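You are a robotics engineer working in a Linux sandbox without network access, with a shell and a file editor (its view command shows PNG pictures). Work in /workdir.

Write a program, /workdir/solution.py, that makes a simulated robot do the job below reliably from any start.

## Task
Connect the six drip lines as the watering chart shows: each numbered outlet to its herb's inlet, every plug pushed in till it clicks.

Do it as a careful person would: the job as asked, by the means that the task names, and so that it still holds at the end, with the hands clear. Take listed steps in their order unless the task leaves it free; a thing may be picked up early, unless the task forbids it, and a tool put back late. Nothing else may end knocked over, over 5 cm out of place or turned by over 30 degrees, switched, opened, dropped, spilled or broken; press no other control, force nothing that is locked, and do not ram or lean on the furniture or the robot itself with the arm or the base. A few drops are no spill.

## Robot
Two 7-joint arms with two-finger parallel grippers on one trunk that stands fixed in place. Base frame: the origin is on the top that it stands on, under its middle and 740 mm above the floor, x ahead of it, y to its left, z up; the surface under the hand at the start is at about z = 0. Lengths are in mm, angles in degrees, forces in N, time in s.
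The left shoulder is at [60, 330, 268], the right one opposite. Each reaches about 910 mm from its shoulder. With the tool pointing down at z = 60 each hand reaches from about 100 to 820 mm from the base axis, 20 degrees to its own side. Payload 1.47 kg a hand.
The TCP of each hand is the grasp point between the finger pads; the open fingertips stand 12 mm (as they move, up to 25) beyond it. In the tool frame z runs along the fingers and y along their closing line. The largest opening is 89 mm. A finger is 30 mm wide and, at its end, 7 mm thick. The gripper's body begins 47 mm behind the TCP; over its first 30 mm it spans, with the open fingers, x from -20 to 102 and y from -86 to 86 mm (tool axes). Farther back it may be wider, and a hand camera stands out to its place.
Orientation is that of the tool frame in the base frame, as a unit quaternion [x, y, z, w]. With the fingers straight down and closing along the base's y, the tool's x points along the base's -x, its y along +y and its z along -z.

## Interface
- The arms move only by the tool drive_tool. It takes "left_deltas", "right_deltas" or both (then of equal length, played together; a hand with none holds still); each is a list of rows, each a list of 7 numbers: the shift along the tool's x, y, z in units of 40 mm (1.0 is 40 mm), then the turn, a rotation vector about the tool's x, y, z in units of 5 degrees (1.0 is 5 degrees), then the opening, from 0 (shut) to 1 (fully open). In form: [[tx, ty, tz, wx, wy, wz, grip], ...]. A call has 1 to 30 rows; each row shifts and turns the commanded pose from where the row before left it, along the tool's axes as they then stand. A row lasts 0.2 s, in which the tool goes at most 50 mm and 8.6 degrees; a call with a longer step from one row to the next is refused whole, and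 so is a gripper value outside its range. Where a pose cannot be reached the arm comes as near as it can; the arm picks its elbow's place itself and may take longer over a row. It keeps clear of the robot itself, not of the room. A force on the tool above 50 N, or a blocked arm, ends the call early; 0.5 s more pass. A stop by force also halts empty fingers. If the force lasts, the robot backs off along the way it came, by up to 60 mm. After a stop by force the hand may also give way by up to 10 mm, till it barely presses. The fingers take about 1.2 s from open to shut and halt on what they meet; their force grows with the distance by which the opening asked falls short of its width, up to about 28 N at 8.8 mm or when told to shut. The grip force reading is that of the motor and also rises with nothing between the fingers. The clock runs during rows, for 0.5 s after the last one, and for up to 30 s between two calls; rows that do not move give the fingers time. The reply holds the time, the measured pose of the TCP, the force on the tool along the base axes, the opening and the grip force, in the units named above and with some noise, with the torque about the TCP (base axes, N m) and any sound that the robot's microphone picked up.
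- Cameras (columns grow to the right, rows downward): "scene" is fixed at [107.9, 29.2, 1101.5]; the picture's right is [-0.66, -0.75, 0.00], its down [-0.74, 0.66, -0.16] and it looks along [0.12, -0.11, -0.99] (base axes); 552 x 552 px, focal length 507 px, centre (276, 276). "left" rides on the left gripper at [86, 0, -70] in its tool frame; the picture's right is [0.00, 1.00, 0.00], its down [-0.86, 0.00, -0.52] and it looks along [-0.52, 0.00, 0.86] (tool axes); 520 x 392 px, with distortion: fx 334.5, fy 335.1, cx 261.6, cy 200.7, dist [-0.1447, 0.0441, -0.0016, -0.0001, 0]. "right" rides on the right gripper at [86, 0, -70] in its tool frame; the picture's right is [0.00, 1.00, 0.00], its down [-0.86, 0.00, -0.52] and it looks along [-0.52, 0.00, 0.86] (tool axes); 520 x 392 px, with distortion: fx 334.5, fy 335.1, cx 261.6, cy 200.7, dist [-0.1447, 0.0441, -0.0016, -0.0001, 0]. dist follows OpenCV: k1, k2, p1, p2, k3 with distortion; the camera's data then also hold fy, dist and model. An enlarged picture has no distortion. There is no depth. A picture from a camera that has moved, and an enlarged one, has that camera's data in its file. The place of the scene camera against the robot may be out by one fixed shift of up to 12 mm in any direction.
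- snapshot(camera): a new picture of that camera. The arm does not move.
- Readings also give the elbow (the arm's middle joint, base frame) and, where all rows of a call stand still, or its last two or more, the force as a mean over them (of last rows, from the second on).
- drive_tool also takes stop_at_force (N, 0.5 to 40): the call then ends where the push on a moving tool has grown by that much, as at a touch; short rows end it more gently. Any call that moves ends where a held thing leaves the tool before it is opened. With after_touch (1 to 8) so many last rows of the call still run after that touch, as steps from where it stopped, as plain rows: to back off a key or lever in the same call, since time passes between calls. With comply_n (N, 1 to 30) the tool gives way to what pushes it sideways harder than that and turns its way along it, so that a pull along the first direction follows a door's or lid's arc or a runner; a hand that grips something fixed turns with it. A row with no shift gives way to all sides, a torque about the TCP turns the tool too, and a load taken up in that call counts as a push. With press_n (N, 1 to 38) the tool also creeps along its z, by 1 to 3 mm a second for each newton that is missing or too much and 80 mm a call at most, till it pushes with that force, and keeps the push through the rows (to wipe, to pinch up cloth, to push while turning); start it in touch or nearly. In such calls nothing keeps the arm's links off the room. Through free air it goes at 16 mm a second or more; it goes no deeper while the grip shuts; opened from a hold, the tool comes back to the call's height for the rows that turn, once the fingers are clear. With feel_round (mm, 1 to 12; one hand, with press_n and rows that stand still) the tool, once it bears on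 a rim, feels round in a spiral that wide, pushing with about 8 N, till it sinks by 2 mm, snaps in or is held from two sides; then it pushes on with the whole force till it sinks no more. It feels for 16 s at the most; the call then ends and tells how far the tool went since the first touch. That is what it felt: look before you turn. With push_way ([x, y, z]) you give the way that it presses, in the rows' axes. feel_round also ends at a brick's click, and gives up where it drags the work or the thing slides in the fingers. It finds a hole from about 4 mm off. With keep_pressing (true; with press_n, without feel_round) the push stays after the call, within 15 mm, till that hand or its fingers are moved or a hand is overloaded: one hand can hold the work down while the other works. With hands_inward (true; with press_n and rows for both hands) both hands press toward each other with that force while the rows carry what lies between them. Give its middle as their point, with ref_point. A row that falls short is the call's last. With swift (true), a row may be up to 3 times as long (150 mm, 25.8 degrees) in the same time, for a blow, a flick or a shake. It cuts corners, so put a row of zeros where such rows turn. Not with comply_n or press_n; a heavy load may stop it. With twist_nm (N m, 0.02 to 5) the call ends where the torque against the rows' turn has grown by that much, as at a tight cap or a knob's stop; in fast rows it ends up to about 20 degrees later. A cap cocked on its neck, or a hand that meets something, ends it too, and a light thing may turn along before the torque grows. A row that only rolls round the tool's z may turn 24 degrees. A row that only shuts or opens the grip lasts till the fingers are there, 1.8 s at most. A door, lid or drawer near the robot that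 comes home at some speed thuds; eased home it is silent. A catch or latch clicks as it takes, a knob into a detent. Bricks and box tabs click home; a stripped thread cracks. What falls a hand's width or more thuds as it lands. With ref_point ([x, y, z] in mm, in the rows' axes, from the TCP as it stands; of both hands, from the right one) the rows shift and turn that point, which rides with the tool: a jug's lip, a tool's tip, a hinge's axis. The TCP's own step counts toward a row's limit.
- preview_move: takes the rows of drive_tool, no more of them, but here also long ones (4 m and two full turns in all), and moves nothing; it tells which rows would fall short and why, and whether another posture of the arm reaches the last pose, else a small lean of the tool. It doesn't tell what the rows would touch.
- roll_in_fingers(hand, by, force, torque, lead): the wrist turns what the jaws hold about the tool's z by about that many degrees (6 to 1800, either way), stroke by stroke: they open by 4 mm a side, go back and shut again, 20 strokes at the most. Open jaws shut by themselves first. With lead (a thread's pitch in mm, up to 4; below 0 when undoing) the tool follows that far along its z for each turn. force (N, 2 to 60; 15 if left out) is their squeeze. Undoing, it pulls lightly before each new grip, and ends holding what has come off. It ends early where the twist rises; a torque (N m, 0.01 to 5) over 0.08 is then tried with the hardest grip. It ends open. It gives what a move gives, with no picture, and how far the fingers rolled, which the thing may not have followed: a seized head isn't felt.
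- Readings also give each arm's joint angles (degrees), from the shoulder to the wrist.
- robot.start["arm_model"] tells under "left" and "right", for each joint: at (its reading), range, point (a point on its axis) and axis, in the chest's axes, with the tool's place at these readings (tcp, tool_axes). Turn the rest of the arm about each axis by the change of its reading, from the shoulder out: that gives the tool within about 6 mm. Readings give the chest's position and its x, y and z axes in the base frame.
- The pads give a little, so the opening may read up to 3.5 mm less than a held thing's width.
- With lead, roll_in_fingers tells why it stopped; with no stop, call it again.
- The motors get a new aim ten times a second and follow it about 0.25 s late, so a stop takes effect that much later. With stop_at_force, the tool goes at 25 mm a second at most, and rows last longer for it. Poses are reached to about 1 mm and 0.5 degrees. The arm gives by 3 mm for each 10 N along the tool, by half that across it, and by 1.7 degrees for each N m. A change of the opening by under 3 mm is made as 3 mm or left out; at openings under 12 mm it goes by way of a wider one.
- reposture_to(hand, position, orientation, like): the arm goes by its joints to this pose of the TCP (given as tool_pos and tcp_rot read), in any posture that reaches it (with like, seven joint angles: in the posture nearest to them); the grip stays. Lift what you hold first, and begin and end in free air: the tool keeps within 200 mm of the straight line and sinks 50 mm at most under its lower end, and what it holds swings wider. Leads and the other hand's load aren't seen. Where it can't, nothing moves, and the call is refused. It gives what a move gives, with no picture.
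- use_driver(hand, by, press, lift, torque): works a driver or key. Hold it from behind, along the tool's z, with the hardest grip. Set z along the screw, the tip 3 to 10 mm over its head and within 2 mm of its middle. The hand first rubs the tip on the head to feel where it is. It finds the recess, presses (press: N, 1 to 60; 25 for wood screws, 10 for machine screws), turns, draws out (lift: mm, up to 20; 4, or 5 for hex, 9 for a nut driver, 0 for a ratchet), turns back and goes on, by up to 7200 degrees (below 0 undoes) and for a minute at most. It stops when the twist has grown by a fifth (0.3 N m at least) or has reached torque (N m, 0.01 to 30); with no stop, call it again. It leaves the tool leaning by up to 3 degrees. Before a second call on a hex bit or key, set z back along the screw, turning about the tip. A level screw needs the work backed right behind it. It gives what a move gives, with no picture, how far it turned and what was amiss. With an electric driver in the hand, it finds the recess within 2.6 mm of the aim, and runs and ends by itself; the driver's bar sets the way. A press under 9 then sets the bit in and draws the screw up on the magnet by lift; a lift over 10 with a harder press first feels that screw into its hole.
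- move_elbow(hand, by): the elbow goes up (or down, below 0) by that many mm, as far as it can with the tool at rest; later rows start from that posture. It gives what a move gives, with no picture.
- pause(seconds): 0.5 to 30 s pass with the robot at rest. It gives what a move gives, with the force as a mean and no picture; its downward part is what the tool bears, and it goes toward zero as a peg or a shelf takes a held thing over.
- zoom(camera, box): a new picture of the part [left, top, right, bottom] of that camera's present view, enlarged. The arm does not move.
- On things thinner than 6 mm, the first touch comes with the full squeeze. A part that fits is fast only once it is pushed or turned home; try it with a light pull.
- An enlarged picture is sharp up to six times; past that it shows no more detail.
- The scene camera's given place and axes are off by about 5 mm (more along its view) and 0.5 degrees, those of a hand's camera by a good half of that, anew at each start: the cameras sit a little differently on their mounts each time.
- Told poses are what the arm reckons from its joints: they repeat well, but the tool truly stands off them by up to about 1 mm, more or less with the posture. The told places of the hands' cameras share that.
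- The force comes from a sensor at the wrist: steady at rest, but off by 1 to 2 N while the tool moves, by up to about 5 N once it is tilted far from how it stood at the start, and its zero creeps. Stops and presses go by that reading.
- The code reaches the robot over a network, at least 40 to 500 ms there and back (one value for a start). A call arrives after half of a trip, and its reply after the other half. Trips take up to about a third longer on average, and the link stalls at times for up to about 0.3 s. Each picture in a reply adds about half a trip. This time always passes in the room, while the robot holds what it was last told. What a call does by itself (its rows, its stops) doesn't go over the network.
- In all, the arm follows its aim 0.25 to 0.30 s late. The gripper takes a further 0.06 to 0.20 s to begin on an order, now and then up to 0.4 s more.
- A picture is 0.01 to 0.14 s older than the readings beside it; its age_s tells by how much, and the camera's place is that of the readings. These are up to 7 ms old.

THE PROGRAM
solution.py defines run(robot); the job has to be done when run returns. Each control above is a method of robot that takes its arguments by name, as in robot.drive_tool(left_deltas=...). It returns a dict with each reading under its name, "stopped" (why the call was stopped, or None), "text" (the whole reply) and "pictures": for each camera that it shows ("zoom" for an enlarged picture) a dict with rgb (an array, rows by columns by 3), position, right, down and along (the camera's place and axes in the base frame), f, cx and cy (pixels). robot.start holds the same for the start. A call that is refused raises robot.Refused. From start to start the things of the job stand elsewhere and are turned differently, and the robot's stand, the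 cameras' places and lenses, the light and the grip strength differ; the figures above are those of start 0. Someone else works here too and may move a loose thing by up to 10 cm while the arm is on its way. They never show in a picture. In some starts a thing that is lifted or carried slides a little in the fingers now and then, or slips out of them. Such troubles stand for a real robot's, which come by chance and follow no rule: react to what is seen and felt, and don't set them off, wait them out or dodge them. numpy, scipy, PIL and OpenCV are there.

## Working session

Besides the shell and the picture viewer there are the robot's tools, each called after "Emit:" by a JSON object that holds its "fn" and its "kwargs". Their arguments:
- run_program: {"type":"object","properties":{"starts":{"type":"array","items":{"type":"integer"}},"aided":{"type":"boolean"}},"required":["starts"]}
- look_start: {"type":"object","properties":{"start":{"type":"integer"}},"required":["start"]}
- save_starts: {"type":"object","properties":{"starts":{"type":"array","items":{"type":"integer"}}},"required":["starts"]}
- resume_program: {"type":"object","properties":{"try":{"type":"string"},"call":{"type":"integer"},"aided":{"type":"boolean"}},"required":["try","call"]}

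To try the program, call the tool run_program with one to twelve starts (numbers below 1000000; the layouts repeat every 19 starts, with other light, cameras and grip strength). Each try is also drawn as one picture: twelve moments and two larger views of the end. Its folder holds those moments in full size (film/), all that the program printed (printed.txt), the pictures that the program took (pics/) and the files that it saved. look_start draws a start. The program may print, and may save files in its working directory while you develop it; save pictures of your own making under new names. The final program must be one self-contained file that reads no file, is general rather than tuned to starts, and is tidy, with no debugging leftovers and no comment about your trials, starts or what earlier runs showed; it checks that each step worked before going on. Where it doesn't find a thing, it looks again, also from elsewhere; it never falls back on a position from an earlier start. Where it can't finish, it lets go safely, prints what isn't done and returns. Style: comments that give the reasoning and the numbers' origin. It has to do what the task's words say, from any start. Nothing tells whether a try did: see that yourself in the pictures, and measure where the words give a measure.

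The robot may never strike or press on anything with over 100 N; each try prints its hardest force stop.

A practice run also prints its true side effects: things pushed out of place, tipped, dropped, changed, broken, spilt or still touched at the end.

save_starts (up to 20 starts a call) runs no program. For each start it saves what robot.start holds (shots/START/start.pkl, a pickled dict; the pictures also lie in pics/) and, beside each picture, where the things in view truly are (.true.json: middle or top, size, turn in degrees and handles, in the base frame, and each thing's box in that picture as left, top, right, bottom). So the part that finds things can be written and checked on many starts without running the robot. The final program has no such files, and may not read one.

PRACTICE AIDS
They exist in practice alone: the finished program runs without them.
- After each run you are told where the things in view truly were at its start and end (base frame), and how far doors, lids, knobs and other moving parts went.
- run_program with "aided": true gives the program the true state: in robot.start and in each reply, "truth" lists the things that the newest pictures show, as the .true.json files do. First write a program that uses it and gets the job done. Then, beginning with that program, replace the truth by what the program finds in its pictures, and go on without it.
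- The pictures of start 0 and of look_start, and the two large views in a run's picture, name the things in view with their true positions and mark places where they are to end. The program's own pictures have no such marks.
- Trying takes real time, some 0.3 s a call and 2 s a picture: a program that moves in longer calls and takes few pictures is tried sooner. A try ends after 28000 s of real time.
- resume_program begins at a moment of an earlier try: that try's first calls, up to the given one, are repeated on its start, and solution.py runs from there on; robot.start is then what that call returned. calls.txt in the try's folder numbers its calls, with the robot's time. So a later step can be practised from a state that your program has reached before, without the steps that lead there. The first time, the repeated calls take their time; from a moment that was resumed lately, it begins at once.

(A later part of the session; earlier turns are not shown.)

```bash
cd /workdir && sh dev/build.sh && wc -l solution.py && cat src/a_head.py src/b_geom.py src/c_motion.py
```

```text
undefined set() set()
unused set()
long [] lines 1400
1465 solution.py
import contextlib
import itertools
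from dataclasses import dataclass, replace

import cv2
import numpy as np
from scipy import ndimage
from scipy.optimize import linear_sum_assignment
from scipy.spatial.transform import Rotation

UP = np.array([0.0, 0.0, 1.0])

# The gripper (data sheet, and its outline as the hand camera sees it; tool axes).
FULL_OPENING = 88.8
FINGER_REACH = 25.0        # from the TCP to the tips when nearly shut
HAND_CORNERS = np.array([  # what stands out when nearly shut: tips, knuckles, camera, a box in front
    [x, y * side, z] for side in (1, -1) for x, y, z in
    ((-15, 17, 25), (15, 17, 25), (-20, 62, -50), (20, 62, -50), (110, 25, -60), (-55, 15, -77))])
FINGER_EDGES = np.array([  # of one open finger: pad's far side, pad's end, tip, back
    [[-14.4, 44.4, 7.0], [-14.4, 44.4, -16.0]],
    [[-10.0, 44.4, 10.7], [11.0, 44.4, 10.7]],
    [[13.2, 47.5, 12.6], [13.2, 51.5, 12.6]],
    [[13.2, 53.4, 9.0], [13.2, 53.4, -2.0]]])

# The arms (from their joint model). The keys tell whether the wrist is folded under.
WRIST = 247.0              # from the TCP back to the wrist
REACH = {False: (208, 715), True: (120, 555)}      # of the wrist from the arm's foot, hand low
# The middle of the last joint's working range. The outer inlets need it past its stop at -175
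# degrees; within 400 mm of its foot the arm makes up for that by swinging its elbow.
MID_TWIST = {False: -48, True: 0}
PARKED = {False: np.array([17, -54, -20, 138, -16, 94, -86]), True: np.array([46, -30, -40, 120, 161, -83, 102])}
HALF_FOLDED = np.array([25, -50, -25, 135, 75, 0, 0])      # wrist straight, hand about level
LANE, LANE_HEIGHT = 240.0, 200.0                   # hands travel so far before the feet and so high

# A plug, measured in close pictures: a hexagonal body, a nose before it, a boot behind.
BODY_HALF = 13.0
BODY_RADIUS = 8.08         # to a corner; 14 mm across the flats
NOSE = 12.0
BOOT = 10.0
LINE_RADIUS = 3.0
HUES = {"red": 357, "orange": 18, "yellow": 49, "green": 132, "blue": 222}
COLOURS = (*HUES, "white")

# A socket: a dark hole with a thin white rim, inside a brass ring (radii).
RIM, RING_INNER, RING_OUTER = 3.6, 5.7, 8.2

# How a plug is held. The hand leans back, or the box on its front would meet the plants before
# the plug is home. It leans no more than that, since the fingers' heels stand on the mat and
# their pads must still reach below the body's widest edge. The body stands 8 mm proud of them.
TILT = 7.0
GRIP_BACK, GRIP_UP = 13.0, 20.0                    # from the body's middle to the TCP
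GRIP_OPENING = 21.0                                # 2.4 mm of play on each side
MAT = 2.0                                          # the mat's thickness
LYING = MAT + 7.0                                  # height of a lying plug's axis
CARRY = 62.0                                       # and of a carried one: above the seated plugs
LINE_OPENING = 13.0
CROWDED = 0.06                                     # share of the ground under a finger that may be taken

# Plugging in.
STAND_OFF = 14.0           # from here the camera sees the whole ring above the nose
CATCH = 8.7                # how deep the nose is when it bears on the catch with 10 N
HARDEST_PUSH = 40.0        # N; plugs take up to about 35, and the arm stops at 50
GIVE = np.array([0.5, 0.2, 0.2])                   # mm per N that the arm yields, along the base's axes


class Setback(Exception):
    """A step did not work. The job looks again and tries another way."""


# ---------------------------------------------------------------- geometry

def unit(v):
    v = np.asarray(v, float)
    return v / np.maximum(np.linalg.norm(v, axis=-1, keepdims=True), 1e-9)


def heading(yaw):
    """The level direction at an angle from the base's x."""
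    return np.array([np.cos(np.radians(yaw)), np.sin(np.radians(yaw)), 0.0])


def yaw_of(v):
    return float(np.degrees(np.arctan2(v[1], v[0])))


def wrap(angle):
    return (angle + 180.0) % 360.0 - 180.0


def at_height(p, z):
    return np.array([p[0], p[1], z], float)


def about_z(angle):
    return Rotation.from_euler("z", angle, degrees=True).as_matrix()


def attitude(yaw, tilt=0.0, roll=0.0):
    """Tool axes with the fingers down and the camera looking along yaw.

    Tilt swings the fingertips forward, roll swings them to the left.
    """
    turn = Rotation.from_euler("ZXY", [yaw, roll, -tilt], degrees=True)
    return turn.as_matrix() @ np.diag([-1.0, 1.0, -1.0])


def turn_between(a, b):
    """Rotation vector in degrees, in the axes a, that turns a into b."""
    return Rotation.from_matrix(a.T @ b).as_rotvec(degrees=True)


def between(start, end, step, turn):
    """Poses along the straight way from start (left out) to end."""
    (p, a), (q, b) = start, end
    w = turn_between(a, b)
    n = int(np.ceil(max(np.linalg.norm(q - p) / step, np.linalg.norm(w) / turn, 1)))
    return [(p + (q - p) * t, a @ Rotation.from_rotvec(w * t, degrees=True).as_matrix())
            for t in np.arange(1, n + 1) / n]


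def sample(image, uv):
    """Bilinear values of an image at pixel places of any shape (..., 2)."""
    rows = np.ascontiguousarray(uv, np.float32).reshape(len(uv), -1, 2)
    values = [cv2.remap(image, rows[i:i + 30000], None, cv2.INTER_LINEAR, borderMode=cv2.BORDER_REPLICATE)
              for i in range(0, len(rows), 30000)]      # OpenCV takes under 2^15 rows at once
    return np.concatenate(values).reshape(uv.shape[:-1] + image.shape[2:])


class View:
    """A picture together with the camera that took it."""

    def __init__(self, picture, shift=0.0):
        self.rgb = np.asarray(picture["rgb"], np.float32)
        self.eye = np.asarray(picture["position"], float) + shift
        self.axes = np.array([picture[k] for k in ("right", "down", "along")], float).T
        self.focal = np.array([picture["f"], picture.get("fy", picture["f"])], float)
        self.centre = np.array([picture["cx"], picture["cy"]], float)
        self.dist = np.asarray(picture.get("dist", np.zeros(5)), float)
        self.size = np.array(self.rgb.shape[1::-1])

    def project(self, points):
        c = (np.asarray(points, float) - self.eye) @ self.axes
        # The lens polynomial folds back far outside the picture, hence the clip.
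        n = np.clip(c[..., :2] / np.maximum(c[..., 2:], 1.0), -1.5, 1.5)
        if self.dist.any():
            k1, k2, p1, p2, k3 = self.dist
            x, y = n[..., 0], n[..., 1]
            r = x * x + y * y
            n = np.stack([x * k + 2 * p1 * x * y + p2 * (r + 2 * x * x),
                          y * k + 2 * p2 * x * y + p1 * (r + 2 * y * y)], -1)
        return n * self.focal + self.centre

    def sees(self, points, margin=1.0):
        uv = self.project(points)
        return ((uv >= margin) & (uv <= self.size - 1 - margin)).all(-1)

    def aside(self, point):
        """How many pixels to the side of the picture's middle a point lies."""
        return abs(self.project(point)[0] - self.centre[0])

    def onto(self, point, z):
        """Where the line of sight through a point meets the height z."""
        return self.eye + (point - self.eye) * (z - self.eye[2]) / (point[2] - self.eye[2])

    def colours(self, points):
        return sample(self.rgb, self.project(points))


# ------------------------------------------------------------------ motion

class Link:
    """The robot, its newest readings and what it has heard, shared by both hands."""

    def __init__(self, robot):
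        self.robot = robot
        self.state = dict(robot.start)
        self.sounds = ""

    def call(self, control, **arguments):
        try:
            reply = getattr(self.robot, control)(**arguments)
        except self.robot.Refused as refusal:
            raise Setback(f"{control} was refused: {refusal}") from None
        if "left_tool_pos" in reply:
            self.state = reply
        self.sounds += str(reply.get("heard") or "")
        if reply.get('heard'): print('heard', reply['heard'])  #DBG
        return reply


class Hand:
    """One arm with its gripper and camera, driven in base coordinates.

    With the wrist in its usual posture the elbow cannot bend enough for plugs
    near the arm's foot. With the wrist folded under it can, but the reach is
    shorter. So the posture is chosen anew for each plug.
    """

    def __init__(self, link, name):
        self.link, self.name = link, name
        self.side = 1 if name == "left" else -1
        start = link.robot.start
        self.model = start["arm_model"][name]
        self.chest = np.array(start["chest position"]), np.array(start["chest axes"]).T
        self.foot = at_height(self.chest[0] + self.chest[1] @ self.model["point"][0], 0)
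        self.parking = self.pose_at(PARKED[False])
        self.asked = self.opening
        self.mount_error = np.zeros(3)
        # The camera's model in the tool's frame, to aim pictures before they are taken.
        self.camera = self.snapshot()
        position, axes = self.pose
        self.camera.eye = (self.camera.eye - position) @ axes
        self.camera.axes = axes.T @ self.camera.axes

    def reading(self, name):
        return np.array(self.link.state[f"{self.name}_{name}"], float)

    @property
    def position(self):
        return self.reading("tool_pos")

    @property
    def axes(self):
        return Rotation.from_quat(self.reading("tcp_rot")).as_matrix()

    @property
    def pose(self):
        return self.position, self.axes

    @property
    def joints(self):
        return self.reading("joint angles")

    @property
    def opening(self):
        return float(self.reading("opening"))

    @property
    def force(self):
        return self.reading("ft_force")

    @property
    def folded(self):
        return bool(abs(self.joints[4]) > 90 and self.joints[5] < 0)

    def rows(self, way):
        grip = float(np.clip(self.asked / FULL_OPENING, 0, 1))
        return [np.round([*((q - p) @ a / 40), *(turn_between(a, b) / 5), grip], 6).tolist()
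                for (p, a), (q, b) in zip(way, way[1:])]

    def drive(self, *poses, step=35.0, turn=8.0, rest=0, **options):
        """Go straight through poses in rows of at most step and turn. True unless stopped."""
        way = [self.pose]
        for pose in poses:
            way += between(way[-1], pose, step, turn)
        rows = self.rows(way + way[-1:] * rest)
        for i in range(0, len(rows), 30):
            if self.link.call("drive_tool", **{f"{self.name}_deltas": rows[i:i + 30]}, **options)["stopped"]:
                return False
        return True

    def reaches(self, *poses):
        way = [self.pose]
        for pose in poses:
            way += self.sweep(way[-1], pose)
        reply = self.link.call("preview_move", **{f"{self.name}_deltas": self.rows(way)})
        if "fall short" in reply["text"]: print(reply["text"], self.joints)  #DBG
        return "fall short" not in reply["text"]

    def shift(self, by, **options):
        return self.drive((self.position + by, self.axes), **options)

    def is_at(self, pose, slack=1):
        return (np.linalg.norm(pose[0] - self.position) < 4 * slack
                and np.linalg.norm(turn_between(self.axes, pose[1])) < 2 * slack)

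    def move(self, *poses, slack=1, **options):
        """Like drive, but the last pose has to be reached; the arm gets a second go at it."""
        if self.drive(*poses, **options) and not self.is_at(poses[-1]):
            self.drive(poses[-1], **options)
        if not self.is_at(poses[-1], slack):
            raise Setback(self.link.state["stopped"] or f"the {self.name} arm fell short")

    def set_opening(self, opening):
        self.asked = opening
        return self.drive(rest=1)

    def arm_line(self, pose):
        """From the arm's foot to under its wrist."""
        return at_height(pose[0] - WRIST * pose[1][:, 2] - self.foot, 0)

    def twist(self, pose, folded, near=None):
        """The last joint's angle at a pose with the elbow up, counted within half a turn of near.

        With that joint at 0 the camera looks toward the arm's foot, or about away
        from it if the wrist is folded.
        """
        near = MID_TWIST[folded] if near is None else near
        yaw = yaw_of(pose[1][:, 1]) - 90 - yaw_of(self.arm_line(pose))
        return near + wrap(self.side * yaw + (20 if folded else -180) - near)

    def turning(self, start, goal, folded, twist=None):
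        """The change of yaw from start to goal, taken the way round that keeps the last joint off its stop."""
        return (wrap(yaw_of(self.arm_line(goal)) - yaw_of(self.arm_line(start)))
                + self.side * (self.twist(goal, folded) - self.twist(start, folded, twist)))

    def sweep(self, start, goal, twist=None):
        """Poses that lead from start to goal, less than half a turn apart."""
        angle = self.turning(start, goal, self.folded, twist)
        parts = int(abs(angle) // 150) + 1
        return [(start[0] + (goal[0] - start[0]) * t, about_z(angle * t) @ start[1])
                for t in np.arange(1, parts) / parts] + [goal]

    def effort(self, start, goal, folded):
        """A cost for carrying something from start to goal in one posture; infinite if it is out of reach."""
        spans = [np.linalg.norm(self.arm_line(pose)) for pose in (start, goal)]
        twists = [self.twist(pose, folded) for pose in (start, goal)]
        near, far = REACH[folded]
        if not all(near < span < (far if abs(twist) < 170 else 400) for span, twist in zip(spans, twists)):
            return np.inf
        # Looking at the start takes some more twist, and the hand must keep off the arm's own foot.
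        outline = start[0] + HAND_CORNERS @ start[1].T - self.foot
        if abs(twists[0] - MID_TWIST[folded]) > 162 or np.linalg.norm(outline[:, :2], axis=1).min() < 72:
            return np.inf
        return abs(self.turning(start, goal, folded)) / 90 + spans[0] / 60 + spans[1] / 200 + folded

    def travel(self, goal):
        """Bring the empty hand about to a pose, by way of the free lane between the arms' feet and the rig."""
        if self.is_at(goal):
            return
        here, axes = self.pose
        height = max(LANE_HEIGHT, min(here[2], goal[0][2]))
        enter, leave = (np.array([self.foot[0] + LANE, here[1] + t * (goal[0][1] - here[1]), height])
                        for t in (0.15, 0.85))
        self.move((at_height(here, max(here[2], 100)), axes), (enter, axes),
                  *self.sweep((enter, axes), (leave, goal[1]), self.joints[6]), goal, step=45.0, slack=6)

    def pose_at(self, joints):
        position, axes = np.array(self.model["tcp"]), np.array(self.model["tool_axes"]).T
        for i in reversed(range(7)):
            turn = Rotation.from_rotvec(unit(self.model["axis"][i]) * (joints[i] - self.model["at"][i]), True)
            position = turn.apply(position - self.model["point"][i]) + self.model["point"][i]
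            axes = turn.as_matrix() @ axes
        return self.chest[0] + self.chest[1] @ position, self.chest[1] @ axes

    def hop(self, joints):
        """Go to a posture by joints, in stages so short that the hand cannot stray on its way."""
        stages = int(np.abs(joints - self.joints).max() // 50) + 1
        for stage in np.linspace(self.joints, joints, stages + 1)[1:]:
            position, axes = self.pose_at(stage)
            # The robot's search for a way is a matter of chance, so a refusal is not final.
            for _ in range(5):
                with contextlib.suppress(Setback):
                    self.link.call("reposture_to", hand=self.name, position=position.tolist(), like=stage.tolist(),
                                   orientation=Rotation.from_matrix(axes).as_quat().tolist())
                    break
            print('   hop', self.name, stage.round(), self.joints.round(), self.position.round(), _)  #DBG
            if not self.is_at((position, axes), 2):
                raise Setback(f"the {self.name} arm did not change its posture")

    def settle(self, folded):
        """Take a known posture if the wrist has to be turned over or the elbow has wandered off.

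        This is done high above the mat, where the swinging hand meets nothing.
        """
        if folded == self.folded and abs(self.joints[2]) < 90 and self.reading("elbow")[2] > 420:
            return
        print('settle', self.name, folded, self.joints, self.reading('elbow'))  #DBG
        self.travel(self.parking)
        if abs(self.joints[2]) > 90:
            # The shoulder has turned over. With the upper arm upright its first and third
            # joint are in line, and can be unwound against each other with the hand at rest.
            upright = PARKED[self.folded] * [1, 0, 1, 0, 1, 1, 1] + [0, 0, 0, 85, 0, 0, 0]
            wound = np.array([1, 0, -1, 0, 0, 0, 0])
            self.hop(upright + wound * ((self.joints - upright) @ wound) / 2)
            self.hop(upright)
        self.hop(PARKED[self.folded])
        if folded != self.folded:
            self.hop(HALF_FOLDED)
            self.hop(PARKED[folded])

    def pose_for_eye(self, eye, axes):
        """The tool pose that puts the camera at eye."""
        return np.asarray(eye, float) - axes @ self.camera.eye, axes

    def snapshot(self):
        picture = self.link.call("snapshot", camera=self.name)["pictures"][self.name]
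        return View(picture, self.axes @ self.mount_error)

    def zoom(self, points, around=0.0):
        """An enlarged picture of the points and of so many mm around them."""
        local = (np.reshape(points, (-1, 3)) - self.position) @ self.axes - self.mount_error
        size = self.camera.size
        uv = np.clip(self.camera.project(local), 0, size)
        rim = around * self.camera.focal / np.linalg.norm(local - self.camera.eye, axis=1).min()
        low, high = np.maximum(uv.min(0) - rim, 0), np.minimum(uv.max(0) + rim, size)
        span = size * np.clip(((high - low) / size).max(), 1 / 6, 1)
        corner = np.clip((low + high - span) / 2, 0, size - span)
        box = [int(round(v)) for v in (*corner, *(corner + span))]
        picture = self.link.call("zoom", camera=self.name, box=box)["pictures"]["zoom"]
        return View(picture, self.axes @ self.mount_error)
```

```bash
cd /workdir && cat src/g_work.py src/h_job.py
```

```text
# ----------------------------------------------------------- handling one plug

def grip_pose(centre, yaw, pitch=0.0, lean=0.0):
    """The tool pose that holds a plug with its body's middle there."""
    local = (GRIP_BACK * heading(0) - GRIP_UP * UP) @ attitude(0, TILT)
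    axes = attitude(yaw, TILT + pitch, lean)
    return centre - axes @ local, axes


def is_clear(pose, face, plants=23):
    """Whether the hand keeps off the sockets' face and, above the boxes, off the plants so much farther back."""
    x, _, z = (pose[0] + HAND_CORNERS @ pose[1].T - face).T
    return bool((x < np.where(z > 70, plants, -1)).all())


def raised(pose, by):
    return pose[0] + by * UP, pose[1]


def look_pose(hand, point, yaw):
    """The camera nearly above a point and clear of the fingers, so that the ground on both sides shows."""
    return hand.pose_for_eye(point - 60 * heading(yaw) + 170 * UP, attitude(yaw, 3))


def examine(hand, plug, overview):
    """Find a plug again from close by, as it may lie up on other lines or have been moved: (plug, view)."""
    view = hand.zoom(plug.centre, 60)
    found = []
    for z in LYING + np.arange(0, 50, 10):
        expected = overview.onto(plug.centre, z)
        for seen in Plan([view], expected - 70, expected + 70, z).plugs(plug.colour):
            off = np.linalg.norm(seen.centre - expected)
            if off < 30:
                found.append((seen.clarity - off / 200 - z / 400, seen))
    if not found:
        raise Setback(f"the {plug.colour} plug is not where it was seen")
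    return fit_plug([view], max(found, key=lambda entry: entry[0])[1], [2, 2, 3, 5, 6, 12]), view


def reach_down(hand, grip):
    """Set the open fingers firmly down at a grip. False if they land on something above it."""
    hand.move(raised(grip, 18), step=10)
    # The moving arm's own sway can pass for a touch, so an early stop gets a second go.
    for _ in range(2):
        hand.drive(raised(grip, -3), step=2.5, stop_at_force=4)
        print('   down', hand.position - grip[0], hand.force, bool(hand.link.state['stopped']))  #DBG
        if hand.position[2] < grip[0][2] + 2.5:
            # About 6 N, or a plug that rolls as it is squeezed would lift the hand off itself.
            hand.shift(-2 * UP)
            return True
    hand.shift(50 * UP)
    return False


def pick(hand, plug, above, onward):
    """Take a plug by its body, to go on through those poses. None if a finger lands on something beside it."""
    # Close to an arm's foot the hand has to lean away from it.
    for lean in np.sign(plug.axis[1]) * np.array([0, 3, 6]):
        grip = grip_pose(plug.centre, plug.yaw, 0, lean)
        if hand.reaches(grip, raised(grip, CARRY), *onward):
            break
    else:
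        raise Setback(f"the {hand.name} arm cannot take the {plug.colour} plug where it has to go")
    # A second, lower view gives the height: the plug may be lying on another line.
    hand.move(raised(grip_pose(plug.centre, plug.yaw, 0, lean), 32))
    plug = fit_plug([above, hand.zoom(plug.centre, 28)], plug, [2, 2, 3, 3, 5, 12])
    print('pick', plug.centre, 'yaw %.1f pitch %.1f roll %.1f clarity %.2f lean %d' % (plug.yaw, plug.pitch, plug.roll, plug.clarity, lean), hand.joints, TRUE(hand, plug))  #DBG
    if plug.clarity < 1.6:
        raise Setback(f"the {plug.colour} plug does not show clearly")
    if not reach_down(hand, grip_pose(plug.centre, plug.yaw, np.clip(plug.pitch, -20, 8), lean)):
        return None
    hand.set_opening(0)
    print('shut', hand.opening, hand.force, hand.position[2], hand.link.state['stopped'])  #DBG
    return Hold(hand, plug)


class Hold:
    """A plug in a hand."""

    def __init__(self, hand, plug):
        self.hand, self.pose = hand, hand.pose
        self.origin = self.pose
        position, axes = self.pose
        # Closing, the pads centre the plug and turn it along themselves.
        flatten = np.eye(3) - np.outer(axes[:, 1], axes[:, 1])
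        self.seen = replace(plug, centre=position + flatten @ (plug.centre - position),
                            axis=unit(flatten @ plug.axis))
        self.check()

    @property
    def plug(self):
        return self.seen.carried(self.pose, self.hand.pose)

    def check(self):
        # The body is 14 to 16.2 mm wide, as it is turned.
        if not 12.5 < self.hand.opening < 17.5:
            raise Setback(f"the {self.seen.colour} plug is not in the fingers")

    def pose_for(self, centre, yaw):
        """The tool pose that holds the plug level, with its middle there."""
        position, axes = self.pose
        along = self.seen.axis @ axes
        wanted = attitude(yaw - np.degrees(np.arcsin(along[1])), np.degrees(np.arctan2(along[2], -along[0])))
        return centre - wanted @ ((self.seen.centre - position) @ axes), wanted

    def facing(self, hole, axis, depth):
        """The tool pose with the plug's nose so deep in a hole (below 0: before it)."""
        return self.pose_for(hole + (depth - NOSE - BODY_HALF) * axis, yaw_of(axis))

    def carry(self, *poses, **options):
        self.hand.move(*poses, step=20, turn=6, **options)
        self.check()

    def measure(self, view):
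        """See how the plug lies in the fingers by now."""
        before = self.plug
        # The opening tells the roll but for its sign; the pads give by 0.25 mm.
        roll = np.degrees(np.arccos(np.clip((self.hand.opening + 0.25) / (2 * BODY_RADIUS), 0.866, 1)))
        guess = replace(before, roll=30.0 if roll > 20 else 0.0)
        # One picture leaves the distance open, so the height is taken to be what it was.
        self.seen, self.pose = fit_plug([view], guess, [3, 0.4, 0.35, 1, 5, 5]), self.hand.pose
        p = self.seen; print('in hand', p.centre - before.centre, 'tip', p.tip - before.tip, 'yaw %.1f pitch %.1f roll %.1f clarity %.2f opening %.1f' % (p.yaw - before.yaw, p.pitch - before.pitch, p.roll, p.clarity, self.hand.opening), TRUE(self.hand, p))  #DBG
        return np.linalg.norm(self.seen.tip - before.tip)

    def depth(self, hole, axis):
        return float((self.plug.tip - hole) @ axis)

    def ease(self, rest):
        """Give way till the hand feels about that force, so that nothing springs as the fingers open."""
        for _ in range(3):
            load = self.hand.force - rest
            if np.linalg.norm(load) < 5:
                break
            self.hand.shift(load * GIVE, step=5)

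    def correct(self, farther):
        """A touch has shown the plug to be so much farther forward: move it along the camera's line of sight."""
        sight = self.seen.tip - self.pose[0] - self.pose[1] @ self.hand.camera.eye
        self.seen = replace(self.seen, centre=self.seen.centre + sight * farther / (sight @ self.seen.axis))
        print('corrected %.1f' % farther)  #DBG

    def push_home(self, hole, axis, rest, plants):
        """Push harder step by step till the plug clicks, or till it bears on something too early."""
        hand = self.hand
        axes = self.facing(hole, axis, 0)[1]
        for _ in range(18):
            load, depth = hand.force - rest, self.depth(hole, axis)
            push = -load @ axis
            print('   push %.1f' % self.depth(hole, axis), load, turn_between(axes, hand.axes), self.plug.tip - hole)  #DBG
            # The plug may slide back through the fingers, which brings the hand up to the boxes.
            if "snap" in hand.link.sounds or push > HARDEST_PUSH or not is_clear(hand.pose, hole + axis, plants):
                break
            if push > 10 and depth < CATCH - 2.5:
                self.correct((CATCH if depth > 2.5 else 0) - depth)
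                break
            # Under load the arm bends sideways too; steer so that the push stays straight.
            if not hand.drive((hand.position + 2.5 * axis + (load + push * axis) * GIVE, axes), step=2):
                break
        return "snap" in hand.link.sounds

    def insert(self, socket, by_feel):
        """Aim by a picture of both plug and socket, and push the plug in. True if it clicked."""
        hand, axis = self.hand, socket.axis
        plants = 50 if socket.is_outlet else 23
        for _ in range(3):
            # From above, so that a line before the socket is laid down and not pushed into it.
            position, axes = self.facing(socket.centre, axis, -STAND_OFF)
            self.carry((at_height(position, hand.position[2]), axes), (position, axes))
            view = hand.zoom([self.plug.centre - BODY_HALF * axis, socket.centre], 13)
            if self.measure(view) < 2.5:
                break
        if self.seen.clarity < 1.2 or not is_clear(self.facing(socket.centre, axis, NOSE), socket.centre, plants):
            raise Setback(f"the {self.seen.colour} plug sits badly in the fingers")
        hole, clarity = fit_ring([view], socket.centre, axis, 0.8)
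        print('ring', hole - socket.centre, 'clarity %.2f' % clarity, hand.joints)  #DBG
        if np.linalg.norm(hole - socket.centre) > 4:
            hole = socket.centre
        rest = hand.force
        hand.link.sounds = ""
        self.carry(self.facing(hole, axis, -6))
        hand.drive(self.facing(hole, axis, 5), step=2, stop_at_force=10)
        print('entered %.1f' % self.depth(hole, axis), self.plug.tip - hole, hand.force, bool(hand.link.state['stopped']))  #DBG
        if by_feel:
            hand.drive(rest=2, press_n=10, feel_round=4, push_way=(axis @ hand.axes).tolist())
            print('felt %.1f' % self.depth(hole, axis), self.plug.tip - hole, hand.force, hand.link.state['stopped'])  #DBG
        clicked = self.push_home(hole, axis, rest, plants)
        # A light push is left, since a pull of 5 N may undo the plug.
        self.ease(rest - 3 * axis)
        print('clicked', clicked, 'depth %.1f' % self.depth(hole, axis), self.plug.tip - hole, hand.force - rest)  #DBG
        if not clicked:
            hand.shift(-(STAND_OFF + self.depth(hole, axis)) * axis, step=4)
        return clicked

    def lay_down(self, pose):
        """Put the plug down with the tool at that pose, or on the way there if its line holds it back."""
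        hand = self.hand
        hand.drive(raised(hand.pose, max(pose[0][2] + 50 - hand.position[2], 0)),
                   *hand.sweep(raised(hand.pose, 20), raised(pose, 50)), step=10, stop_at_force=5)
        hand.drive((at_height(hand.position, pose[0][2]), hand.axes), step=4, stop_at_force=4)
        let_go(hand)


def let_go(hand):
    """Open just enough to pass the neighbours, and rise clear."""
    hand.set_opening(max(hand.opening + 5, GRIP_OPENING) if hand.asked < 10 else hand.asked)
    hand.shift(-50 * hand.axes[:, 2], step=15)


def is_seated(socket, view):
    """Whether the picture shows the socket's plug with its body against the face."""
    plug = fit_plug([view], Plug(socket.colour, socket.seat, socket.axis), [2.5, 0.7, 0.7, 1, 1, 12])
    print('seated?', socket.name, socket.colour, plug.centre - socket.seat, 'clarity %.2f' % plug.clarity)  #DBG
    return plug.clarity > 1.5 and abs((plug.centre - socket.seat) @ socket.axis) < 3.5


# --------------------------------------------------------------- the whole job

@dataclass
class Step:
    plug: Plug
    socket: Socket
    action: str                    # "connect"; or first "shift", "shift backward" or "pull" it to a better place
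    hand: Hand = None
    folded: bool = False


class Job:
    def __init__(self, robot):
        self.link = Link(robot)
        self.hands = {1: Hand(self.link, "left"), -1: Hand(self.link, "right")}
        self.sockets = []
        self.middle = np.zeros(3)  # of the outlets
        self.plans = {}            # the newest plan of each side
        self.loose = {1: [], -1: []}
        self.failed = []           # steps that went wrong

    def park(self, hand):
        """Have a hand wait off to its side, and farther out if the rig stands toward that side."""
        position, axes = hand.parking
        hand.travel((position + max(hand.side * self.middle[1], 0) * heading(90 * hand.side), axes))

    def use(self, side, opening=FULL_OPENING, folded=False):
        """A hand that is ready to work. One arm works at a time."""
        self.park(self.hands[-side])
        hand = self.hands[side]
        hand.asked = opening
        hand.settle(folded)
        return hand

    def side_of(self, point):
        return 1 if point[1] > self.middle[1] else -1

    # ---- looking

    def survey(self, stagger):
        """Find the sockets along the whole front, and read from the chart which belong together."""
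        views = []
        for side in (-1, 1):
            hand = self.use(side)
            hand.mount_error = np.zeros(3)
            own = []
            # 155 mm apart, so that each socket is in two pictures at least. The outer
            # views turn outward with the arm, which spares the last joint.
            for y in (535, 380, 225, 70):
                aim = np.array([440 + stagger, side * (y - stagger), 230])
                yaw = side * max(side * yaw_of(aim - hand.foot) + 5, 0)
                hand.travel(hand.pose_for_eye(aim - 200 * heading(yaw), attitude(yaw, 22)))
                own.append((hand.snapshot(), hand.axes))
            hand.mount_error = mount_error(hand.camera, [view for view, _ in own])
            print('mount', hand.mount_error)  #DBG
            for view, axes in own:
                view.eye += axes @ hand.mount_error
                views.append(view)
        sockets = make_sockets(find_rings(views), views)
        if not any(socket.is_outlet for socket in sockets):
            raise Setback("no outlets were found")
        self.middle = np.mean([socket.centre for socket in sockets if socket.is_outlet], 0)
        # The chart stands on the back of the outlets' box.
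        hand.travel(hand.pose_for_eye(self.middle + [-250, stagger, 330], attitude(0, 40)))
        pair_sockets(sockets, read_chart(hand.snapshot(), self.middle + [95, 0, 55]), views)
        self.sockets = sockets
        for s in sockets: print(s.name, s.centre, '%.1f' % yaw_of(s.axis), s.partner.name)  #DBG

    def look_over(self, side, again=False):
        """Find the loose plugs on one side of the outlets. Looking again, from elsewhere, adds to them."""
        hand = self.use(side)
        # The camera looks straight down between the open fingers, and is clear of its own arm.
        centre = at_height(self.middle + [-160, side * 280, 0], LYING)
        eye = centre + ([-50, -side * 90, 440] if again else [10, 0, 480])
        hand.travel(hand.pose_for_eye(eye, attitude(90 * side, -22 if again else -31, -7 * side * again)))
        corners = np.array([[i, j, 0] for i in (160, -160) for j in (150, -150)])
        views = [hand.zoom(centre + [0, y, 0] + corners) for y in (-145, 145)]
        plan = self.plans[side] = Plan(views, centre - [190, 310, 0], centre + [190, 310, 0], LYING)
        found = [plug for colour in COLOURS for plug in plan.plugs(colour) if self.is_loose(plug, plan)]
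        if again:
< truncated lines 296-301 >
...):
        """Not a plug that sits in its socket, nor a part of the robot's white feet."""
        return (not any(s.colour == plug.colour and np.linalg.norm(plan.view.onto(s.seat, plan.z) - plug.centre) < 15
                        for s in self.sockets)
                and all(np.linalg.norm(plug.centre - hand.foot) > 75 for hand in self.hands.values())
                and plug.centre[0] < self.middle[0] - 3)

    def inspect(self):
        """Look at every plug that was put in, and strike off those that are not home any more."""
        for i in range(0, len(self.sockets), 3):
            group = [socket for socket in self.sockets[i:i + 3] if socket.colour]
            if group:
                seats = np.array([socket.seat for socket in group])
                hand = self.use(self.side_of(seats[0]))
                hand.travel(hand.pose_for_eye(seats.mean(0) + [-140, 0, 175], attitude(0, TILT)))
                view = hand.zoom(seats, 35)
                for socket in group:
                    if not is_seated(socket, view):
                        socket.colour = None

    # ---- choosing

    def sockets_for(self, plug):
        """The sockets that this plug may go to, each with a cost that sets the order of the work.

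        A line that is carried back over one that lies on it hooks round it and
        may not reach. So all first ends go to outlets, beginning with the line
        next to the rig, and then the second ends to inlets, from the middle out.
        The lines lie staggered: the ends that stick out go first, which bares
        the others. A left end takes the left socket of its pair, so that no
        line has to be turned round.
        """
        used = [socket for socket in self.sockets if socket.colour == plug.colour]
        if used:
            return [(100 + abs(s.partner.centre[1] - self.middle[1]) / 3, s.partner)
                    for s in used if not s.partner.colour]
        side, outer = self.side_of(plug.centre), True
        others = [other for other in self.loose[1] + self.loose[-1]
                  if other.colour == plug.colour and not other.is_near(plug, 30)]
        if others:
            other = max(others, key=lambda p: p.clarity)
            side = np.sign(plug.centre[1] - other.centre[1])
            outer = side == self.side_of((plug.centre + other.centre) / 2)
        order = (self.middle[0] - plug.centre[0]) / 3 + 45 * (not outer)
        return [(order + 30 * (not s.is_outlet) - side * (s.centre[1] - self.middle[1]) / 50, s)
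                for s in self.sockets
                if not s.colour and not s.partner.colour and side * (s.centre[1] - s.partner.centre[1]) > 0]

    def arms_for(self, start, goal):
        """The ways to carry something from one tool pose to another, as (effort, hand, folded), easiest first."""
        ways = []
        for hand, folded in itertools.product(self.hands.values(), (False, True)):
            # A wrist is folded only near its foot. It then stands 130 mm out beyond
            # the hand, where the tallest plant must not be.
            if folded and (np.linalg.norm(hand.arm_line(start)) > 330 or start[0][0] > self.middle[0] - 130):
                continue
            effort = hand.effort(start, goal, folded)
            if effort < np.inf and is_clear(start, self.middle - 4 * heading(0)):
                ways.append((effort, hand, folded))
        return sorted(ways, key=lambda way: way[0])

    def steps_for(self, plug, plan):
        """What could be done with a plug, as (cost, step). What has gone wrong before costs more."""
        failed = [step for step in self.failed if step.plug.is_near(plug, 12)]
        crowded = plan.crowding(plug) > CROWDED
        # A plug that has got in front of the outlets goes first, before more lines bury it.
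        astray = abs(plug.centre[1] - self.middle[1]) < 180 and plug.clarity > 0.75
        cost = 12 * crowded - 90 * astray + 300 * max(0.75 - plug.clarity, 0) + 3 * len(failed) ** 2
        grip, backward = (grip_pose(plug.centre, plug.yaw + turn) for turn in (0, 180))
        for order, socket in self.sockets_for(plug):
            options = [(20, Step(plug, socket, "pull"))]
            for action, extra, start, goal in (("connect", 0, grip, grip_pose(socket.seat, socket.yaw)),
                                               ("shift", 15 + 30 * crowded, grip, grip),
                                               ("shift backward", 15 + 10 * crowded, backward, backward)):
                options += [(extra + effort / 10, Step(plug, socket, action, hand, folded))
                            for effort, hand, folded in self.arms_for(start, goal)]
            for extra, step in options:
                alike = [old for old in failed if old.action == step.action]
                same = [old for old in alike if (old.hand, old.folded) == (step.hand, step.folded)]
                yield cost + order + extra + 10 * len(alike) + len(same), step

    def best_step(self):
        options = [option for side, plan in self.plans.items() for plug in self.loose[side]
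                   for option in self.steps_for(plug, plan)]
        return min(options, key=lambda option: option[0])[1] if options else None

    def choose(self):
        """The best next step, by a fresh look at its side, and by more looks while a plug is missing."""
        step = self.best_step()
        first = self.side_of(step.plug.centre) if step else 1
        fresh = []
        for side, again in ((first, False), (-first, False), (-first, True), (first, True)):
            self.look_over(side, again)
            fresh += self.loose[side]
            step = self.best_step()
            known = [socket.colour for socket in self.sockets]
            known += [plug.colour for plug in self.loose[1] + self.loose[-1] if plug.clarity > 0.7]
            if step and step.plug in fresh and all(known.count(colour) >= 2 for colour in COLOURS):
                break
        return step

    def free_spot(self, step, pulled=None):
        """A near place where the plug would lie with room round it, and from where an arm can plug it in."""
        plug, plan = step.plug, self.plan_of(step.plug)
        spots = plan.points[::6, ::6][plan.seen[::6, ::6]]
        x, y, _ = (spots - self.middle).T
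        spots = spots[(x > -235) & (x < -80) & (np.abs(y) < 520)]
        shifts = (spots - plug.centre) * [1, 1, 0]
        lengths = np.linalg.norm(shifts, axis=1)
        # The line behind the plug should not come to lie on another plug or line either.
        taken = plan.share(plan.others(plug.colour), spots, heading(plug.yaw),
                           [-90, -75, -60, -48, *range(-36, 29, 4)], range(-24, 25, 4))
        cost = (lengths + np.linalg.norm(spots - step.socket.centre, axis=1) / 3) / 100 + 30 * taken + (lengths < 45)
        if pulled is not None:
            cost += 2 * np.maximum(0.7 - unit(shifts) @ pulled, 0)
        goal = grip_pose(step.socket.seat, step.socket.yaw)
        for spot in spots[np.argsort(cost)]:
            # Let go, the plug swings as its line wills.
            if all(self.arms_for(grip_pose(spot, plug.yaw + swing), goal) for swing in (0, 15, -15)):
                return spot
        raise Setback("there is no free place on the mat")

    def plan_of(self, plug):
        return self.plans[1 if plug in self.loose[1] else -1]

    # ---- doing

    def pull(self, step):
        """Take the line as near to its plug as the fingers fit, and bring the plug to a free place."""
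        plug, plan = step.plug, self.plan_of(step.plug)

        def pinch(place, way):
            return at_height(place, MAT + FINGER_REACH), attitude(yaw_of(way))

        for (place, way), facing in itertools.product(plan.holds_on_line(plug, plug.centre, 200), (1, -1)):
            arms = self.arms_for(pinch(place, facing * way), pinch(place, facing * way))
            if arms:
                break
        else:
            raise Setback(f"the fingers fit nowhere round the {plug.colour} line")
        _, hand, folded = arms[0]
        self.use(hand.side, LINE_OPENING, folded).travel(look_pose(hand, place, yaw_of(facing * way)))
        close = Plan([hand.zoom(place, 55)], place - 60, place + 60, MAT + LINE_RADIUS)
        holds = [(spot, along * np.sign(along @ way)) for spot, along in close.holds_on_line(plug, place, 30)]
        holds = [(spot, along) for spot, along in holds if is_clear(pinch(spot, facing * along), self.middle)]
        if not holds or not reach_down(hand, pinch(holds[0][0], facing * holds[0][1])):
            raise Setback(f"the fingers do not fit round the {plug.colour} line")
        place, way = holds[0]
        hand.set_opening(LINE_RADIUS)
        print('pinched', place, hand.position, hand.opening)  #DBG
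        if not LINE_RADIUS < hand.opening < 3.2 * LINE_RADIUS:
            raise Setback(f"the {plug.colour} line is not in the fingers")
        # A short end is stiff and goes where the hand goes; a long one can only be pulled.
        length = np.linalg.norm(place - plug.centre)
        shift = at_height(self.free_spot(step, -way if length > 65 else None) - plug.centre, 0)
        # The plug is first drawn out backward from under whatever lies across it.
        ahead = np.arange(0, min(length, 65) + BODY_HALF + NOSE)
        covered = ahead[plan.at(plan.others(plug.colour), plug.tip - ahead[::-1, None] * plug.axis) > 0.5]
        start = hand.position
        drawn, goal = (start - way * (covered.max() + 12 if len(covered) else 0), hand.axes), (start + shift, hand.axes)
        print('shift', shift, 'length %.0f' % length, 'drawn', drawn[0] - hand.position)  #DBG
        if not hand.drive(raised(hand.pose, 8), raised(drawn, 8), raised(drawn, 35), raised(goal, 35),
                          raised(goal, 4), step=10, stop_at_force=5):
            # A taut line would stay caught on the fingers.
            hand.shift(20 * unit(start - hand.position), step=5, stop_at_force=10)
        let_go(hand)

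    def approach(self, step, turn=0):
        """Bring the step's hand over its plug and look at that closely: (plug, view)."""
        hand = self.use(step.hand.side, GRIP_OPENING, step.folded)
        hand.travel(look_pose(hand, step.plug.centre, step.plug.yaw + turn))
        plug, view = examine(hand, step.plug, self.plan_of(step.plug).view)
        print('close', plug.centre, 'yaw %.1f pitch %.1f roll %.1f clarity %.2f' % (plug.yaw, plug.pitch, plug.roll, plug.clarity), TRUE(hand, plug))  #DBG
        if not is_clear(grip_pose(plug.centre, plug.yaw + turn), self.middle):
            raise Setback(f"the {plug.colour} plug lies too close to the boxes")
        return replace(plug, axis=-plug.axis, roll=-plug.roll) if turn else plug, view

    def shift(self, step):
        """Take a plug that cannot be plugged in from where it lies, and lay it in a better place."""
        plug, view = self.approach(step, 180 * (step.action == "shift backward"))
        goal = grip_pose(self.free_spot(step), plug.yaw)
        hold = pick(step.hand, plug, view, [goal])
        if not hold:
            return self.pull(step)
        hold.lay_down(goal)

    def connect(self, step):
        hand, socket = step.hand, step.socket
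        plug, view = self.approach(step)
        # The plug is turned on its way to a place before the socket where the hand has room.
        staging = at_height(socket.seat - 70 * socket.axis, CARRY), socket.yaw
        hold = pick(hand, plug, view, [grip_pose(*staging), grip_pose(socket.centre, socket.yaw)])
        if not hold:
            return self.pull(step)
        try:
            # A line that is plugged in at its other end must not be tugged: 5 N may pull a plug out.
            guard = {"stop_at_force": 4} if socket.partner.colour else {}
            hold.carry(raised(hand.pose, CARRY - hold.plug.centre[2]))
            hold.carry(*hand.sweep(hand.pose, hold.pose_for(*staging)), **guard)
            if not any(hold.insert(socket, by_feel) for by_feel in (False, False, True)):
                raise Setback(f"the {plug.colour} plug did not click into {socket.name}")
        except Setback:
            # Back the way it came, which leaves the lines in their order.
            hold.check()
            if hold.depth(socket.centre, socket.axis) > -40:
                hold.carry(hold.pose_for(*staging))
            hold.lay_down(hold.origin)
            raise
        socket.colour = plug.colour
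        let_go(hand)
        if not is_seated(socket, hand.zoom(socket.seat, 30)):
            socket.colour = None
            raise Setback(f"the {plug.colour} plug did not stay in {socket.name}")

    def recover(self):
        """After a setback: hands open and up, whatever they were doing."""
        for hand in self.hands.values():
            if hand.position[2] < 70 or hand.asked < 10:
                let_go(hand)

    def work(self):
        for hand in self.hands.values():
            # The hands may start above the plants: up first, then back.
            x, y, z = hand.position
            hand.move((np.array([x, y, max(z, 300)]), hand.axes),
                      (np.array([min(x, hand.foot[0] + LANE + 40), y, 320]), hand.axes))
        for stagger in (0, 25, -25):
            try:
                self.survey(stagger)
                break
            except Setback as setback:
                print(f"Looking again: {setback}.")
        for _ in range(4 * len(self.sockets)):
            step = None
            try:
                if all(socket.colour for socket in self.sockets) or "pop" in self.link.sounds:
                    self.link.sounds = ""
                    self.inspect()
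                    if all(socket.colour for socket in self.sockets):
                        return
                step = self.choose()
                if not step:
                    return
                print('STEP t=%.0f' % self.link.state['time'], step.action.replace(' ', '_'), step.plug.colour, step.plug.centre, (step.socket.name, step.hand and step.hand.name, step.folded))  #DBG
                {"connect": self.connect, "pull": self.pull}.get(step.action, self.shift)(step)
            except Setback as setback:
                print(f"Trying again: {setback}.")
                self.failed += [step] if step else []
                self.recover()
                self.n = getattr(self, 'n', 0) + 1  #DBG
                if self.n > MAXFAIL: return  #DBG


def run(robot):
    job = Job(robot)
    try:
        job.work()
        for hand in job.hands.values():
            job.park(hand)
    except Setback as setback:
        print(f"Stopped: {setback}.")
    empty = [socket.name for socket in job.sockets if not socket.colour]
    if not job.sockets:
        print("Not done: the sockets or the chart could not be made out, so no line is connected.")
    elif empty:
        print(f"Not done: no plug is in {', '.join(empty)}.")
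    else:
        print("All six lines are connected as the chart shows.")
```

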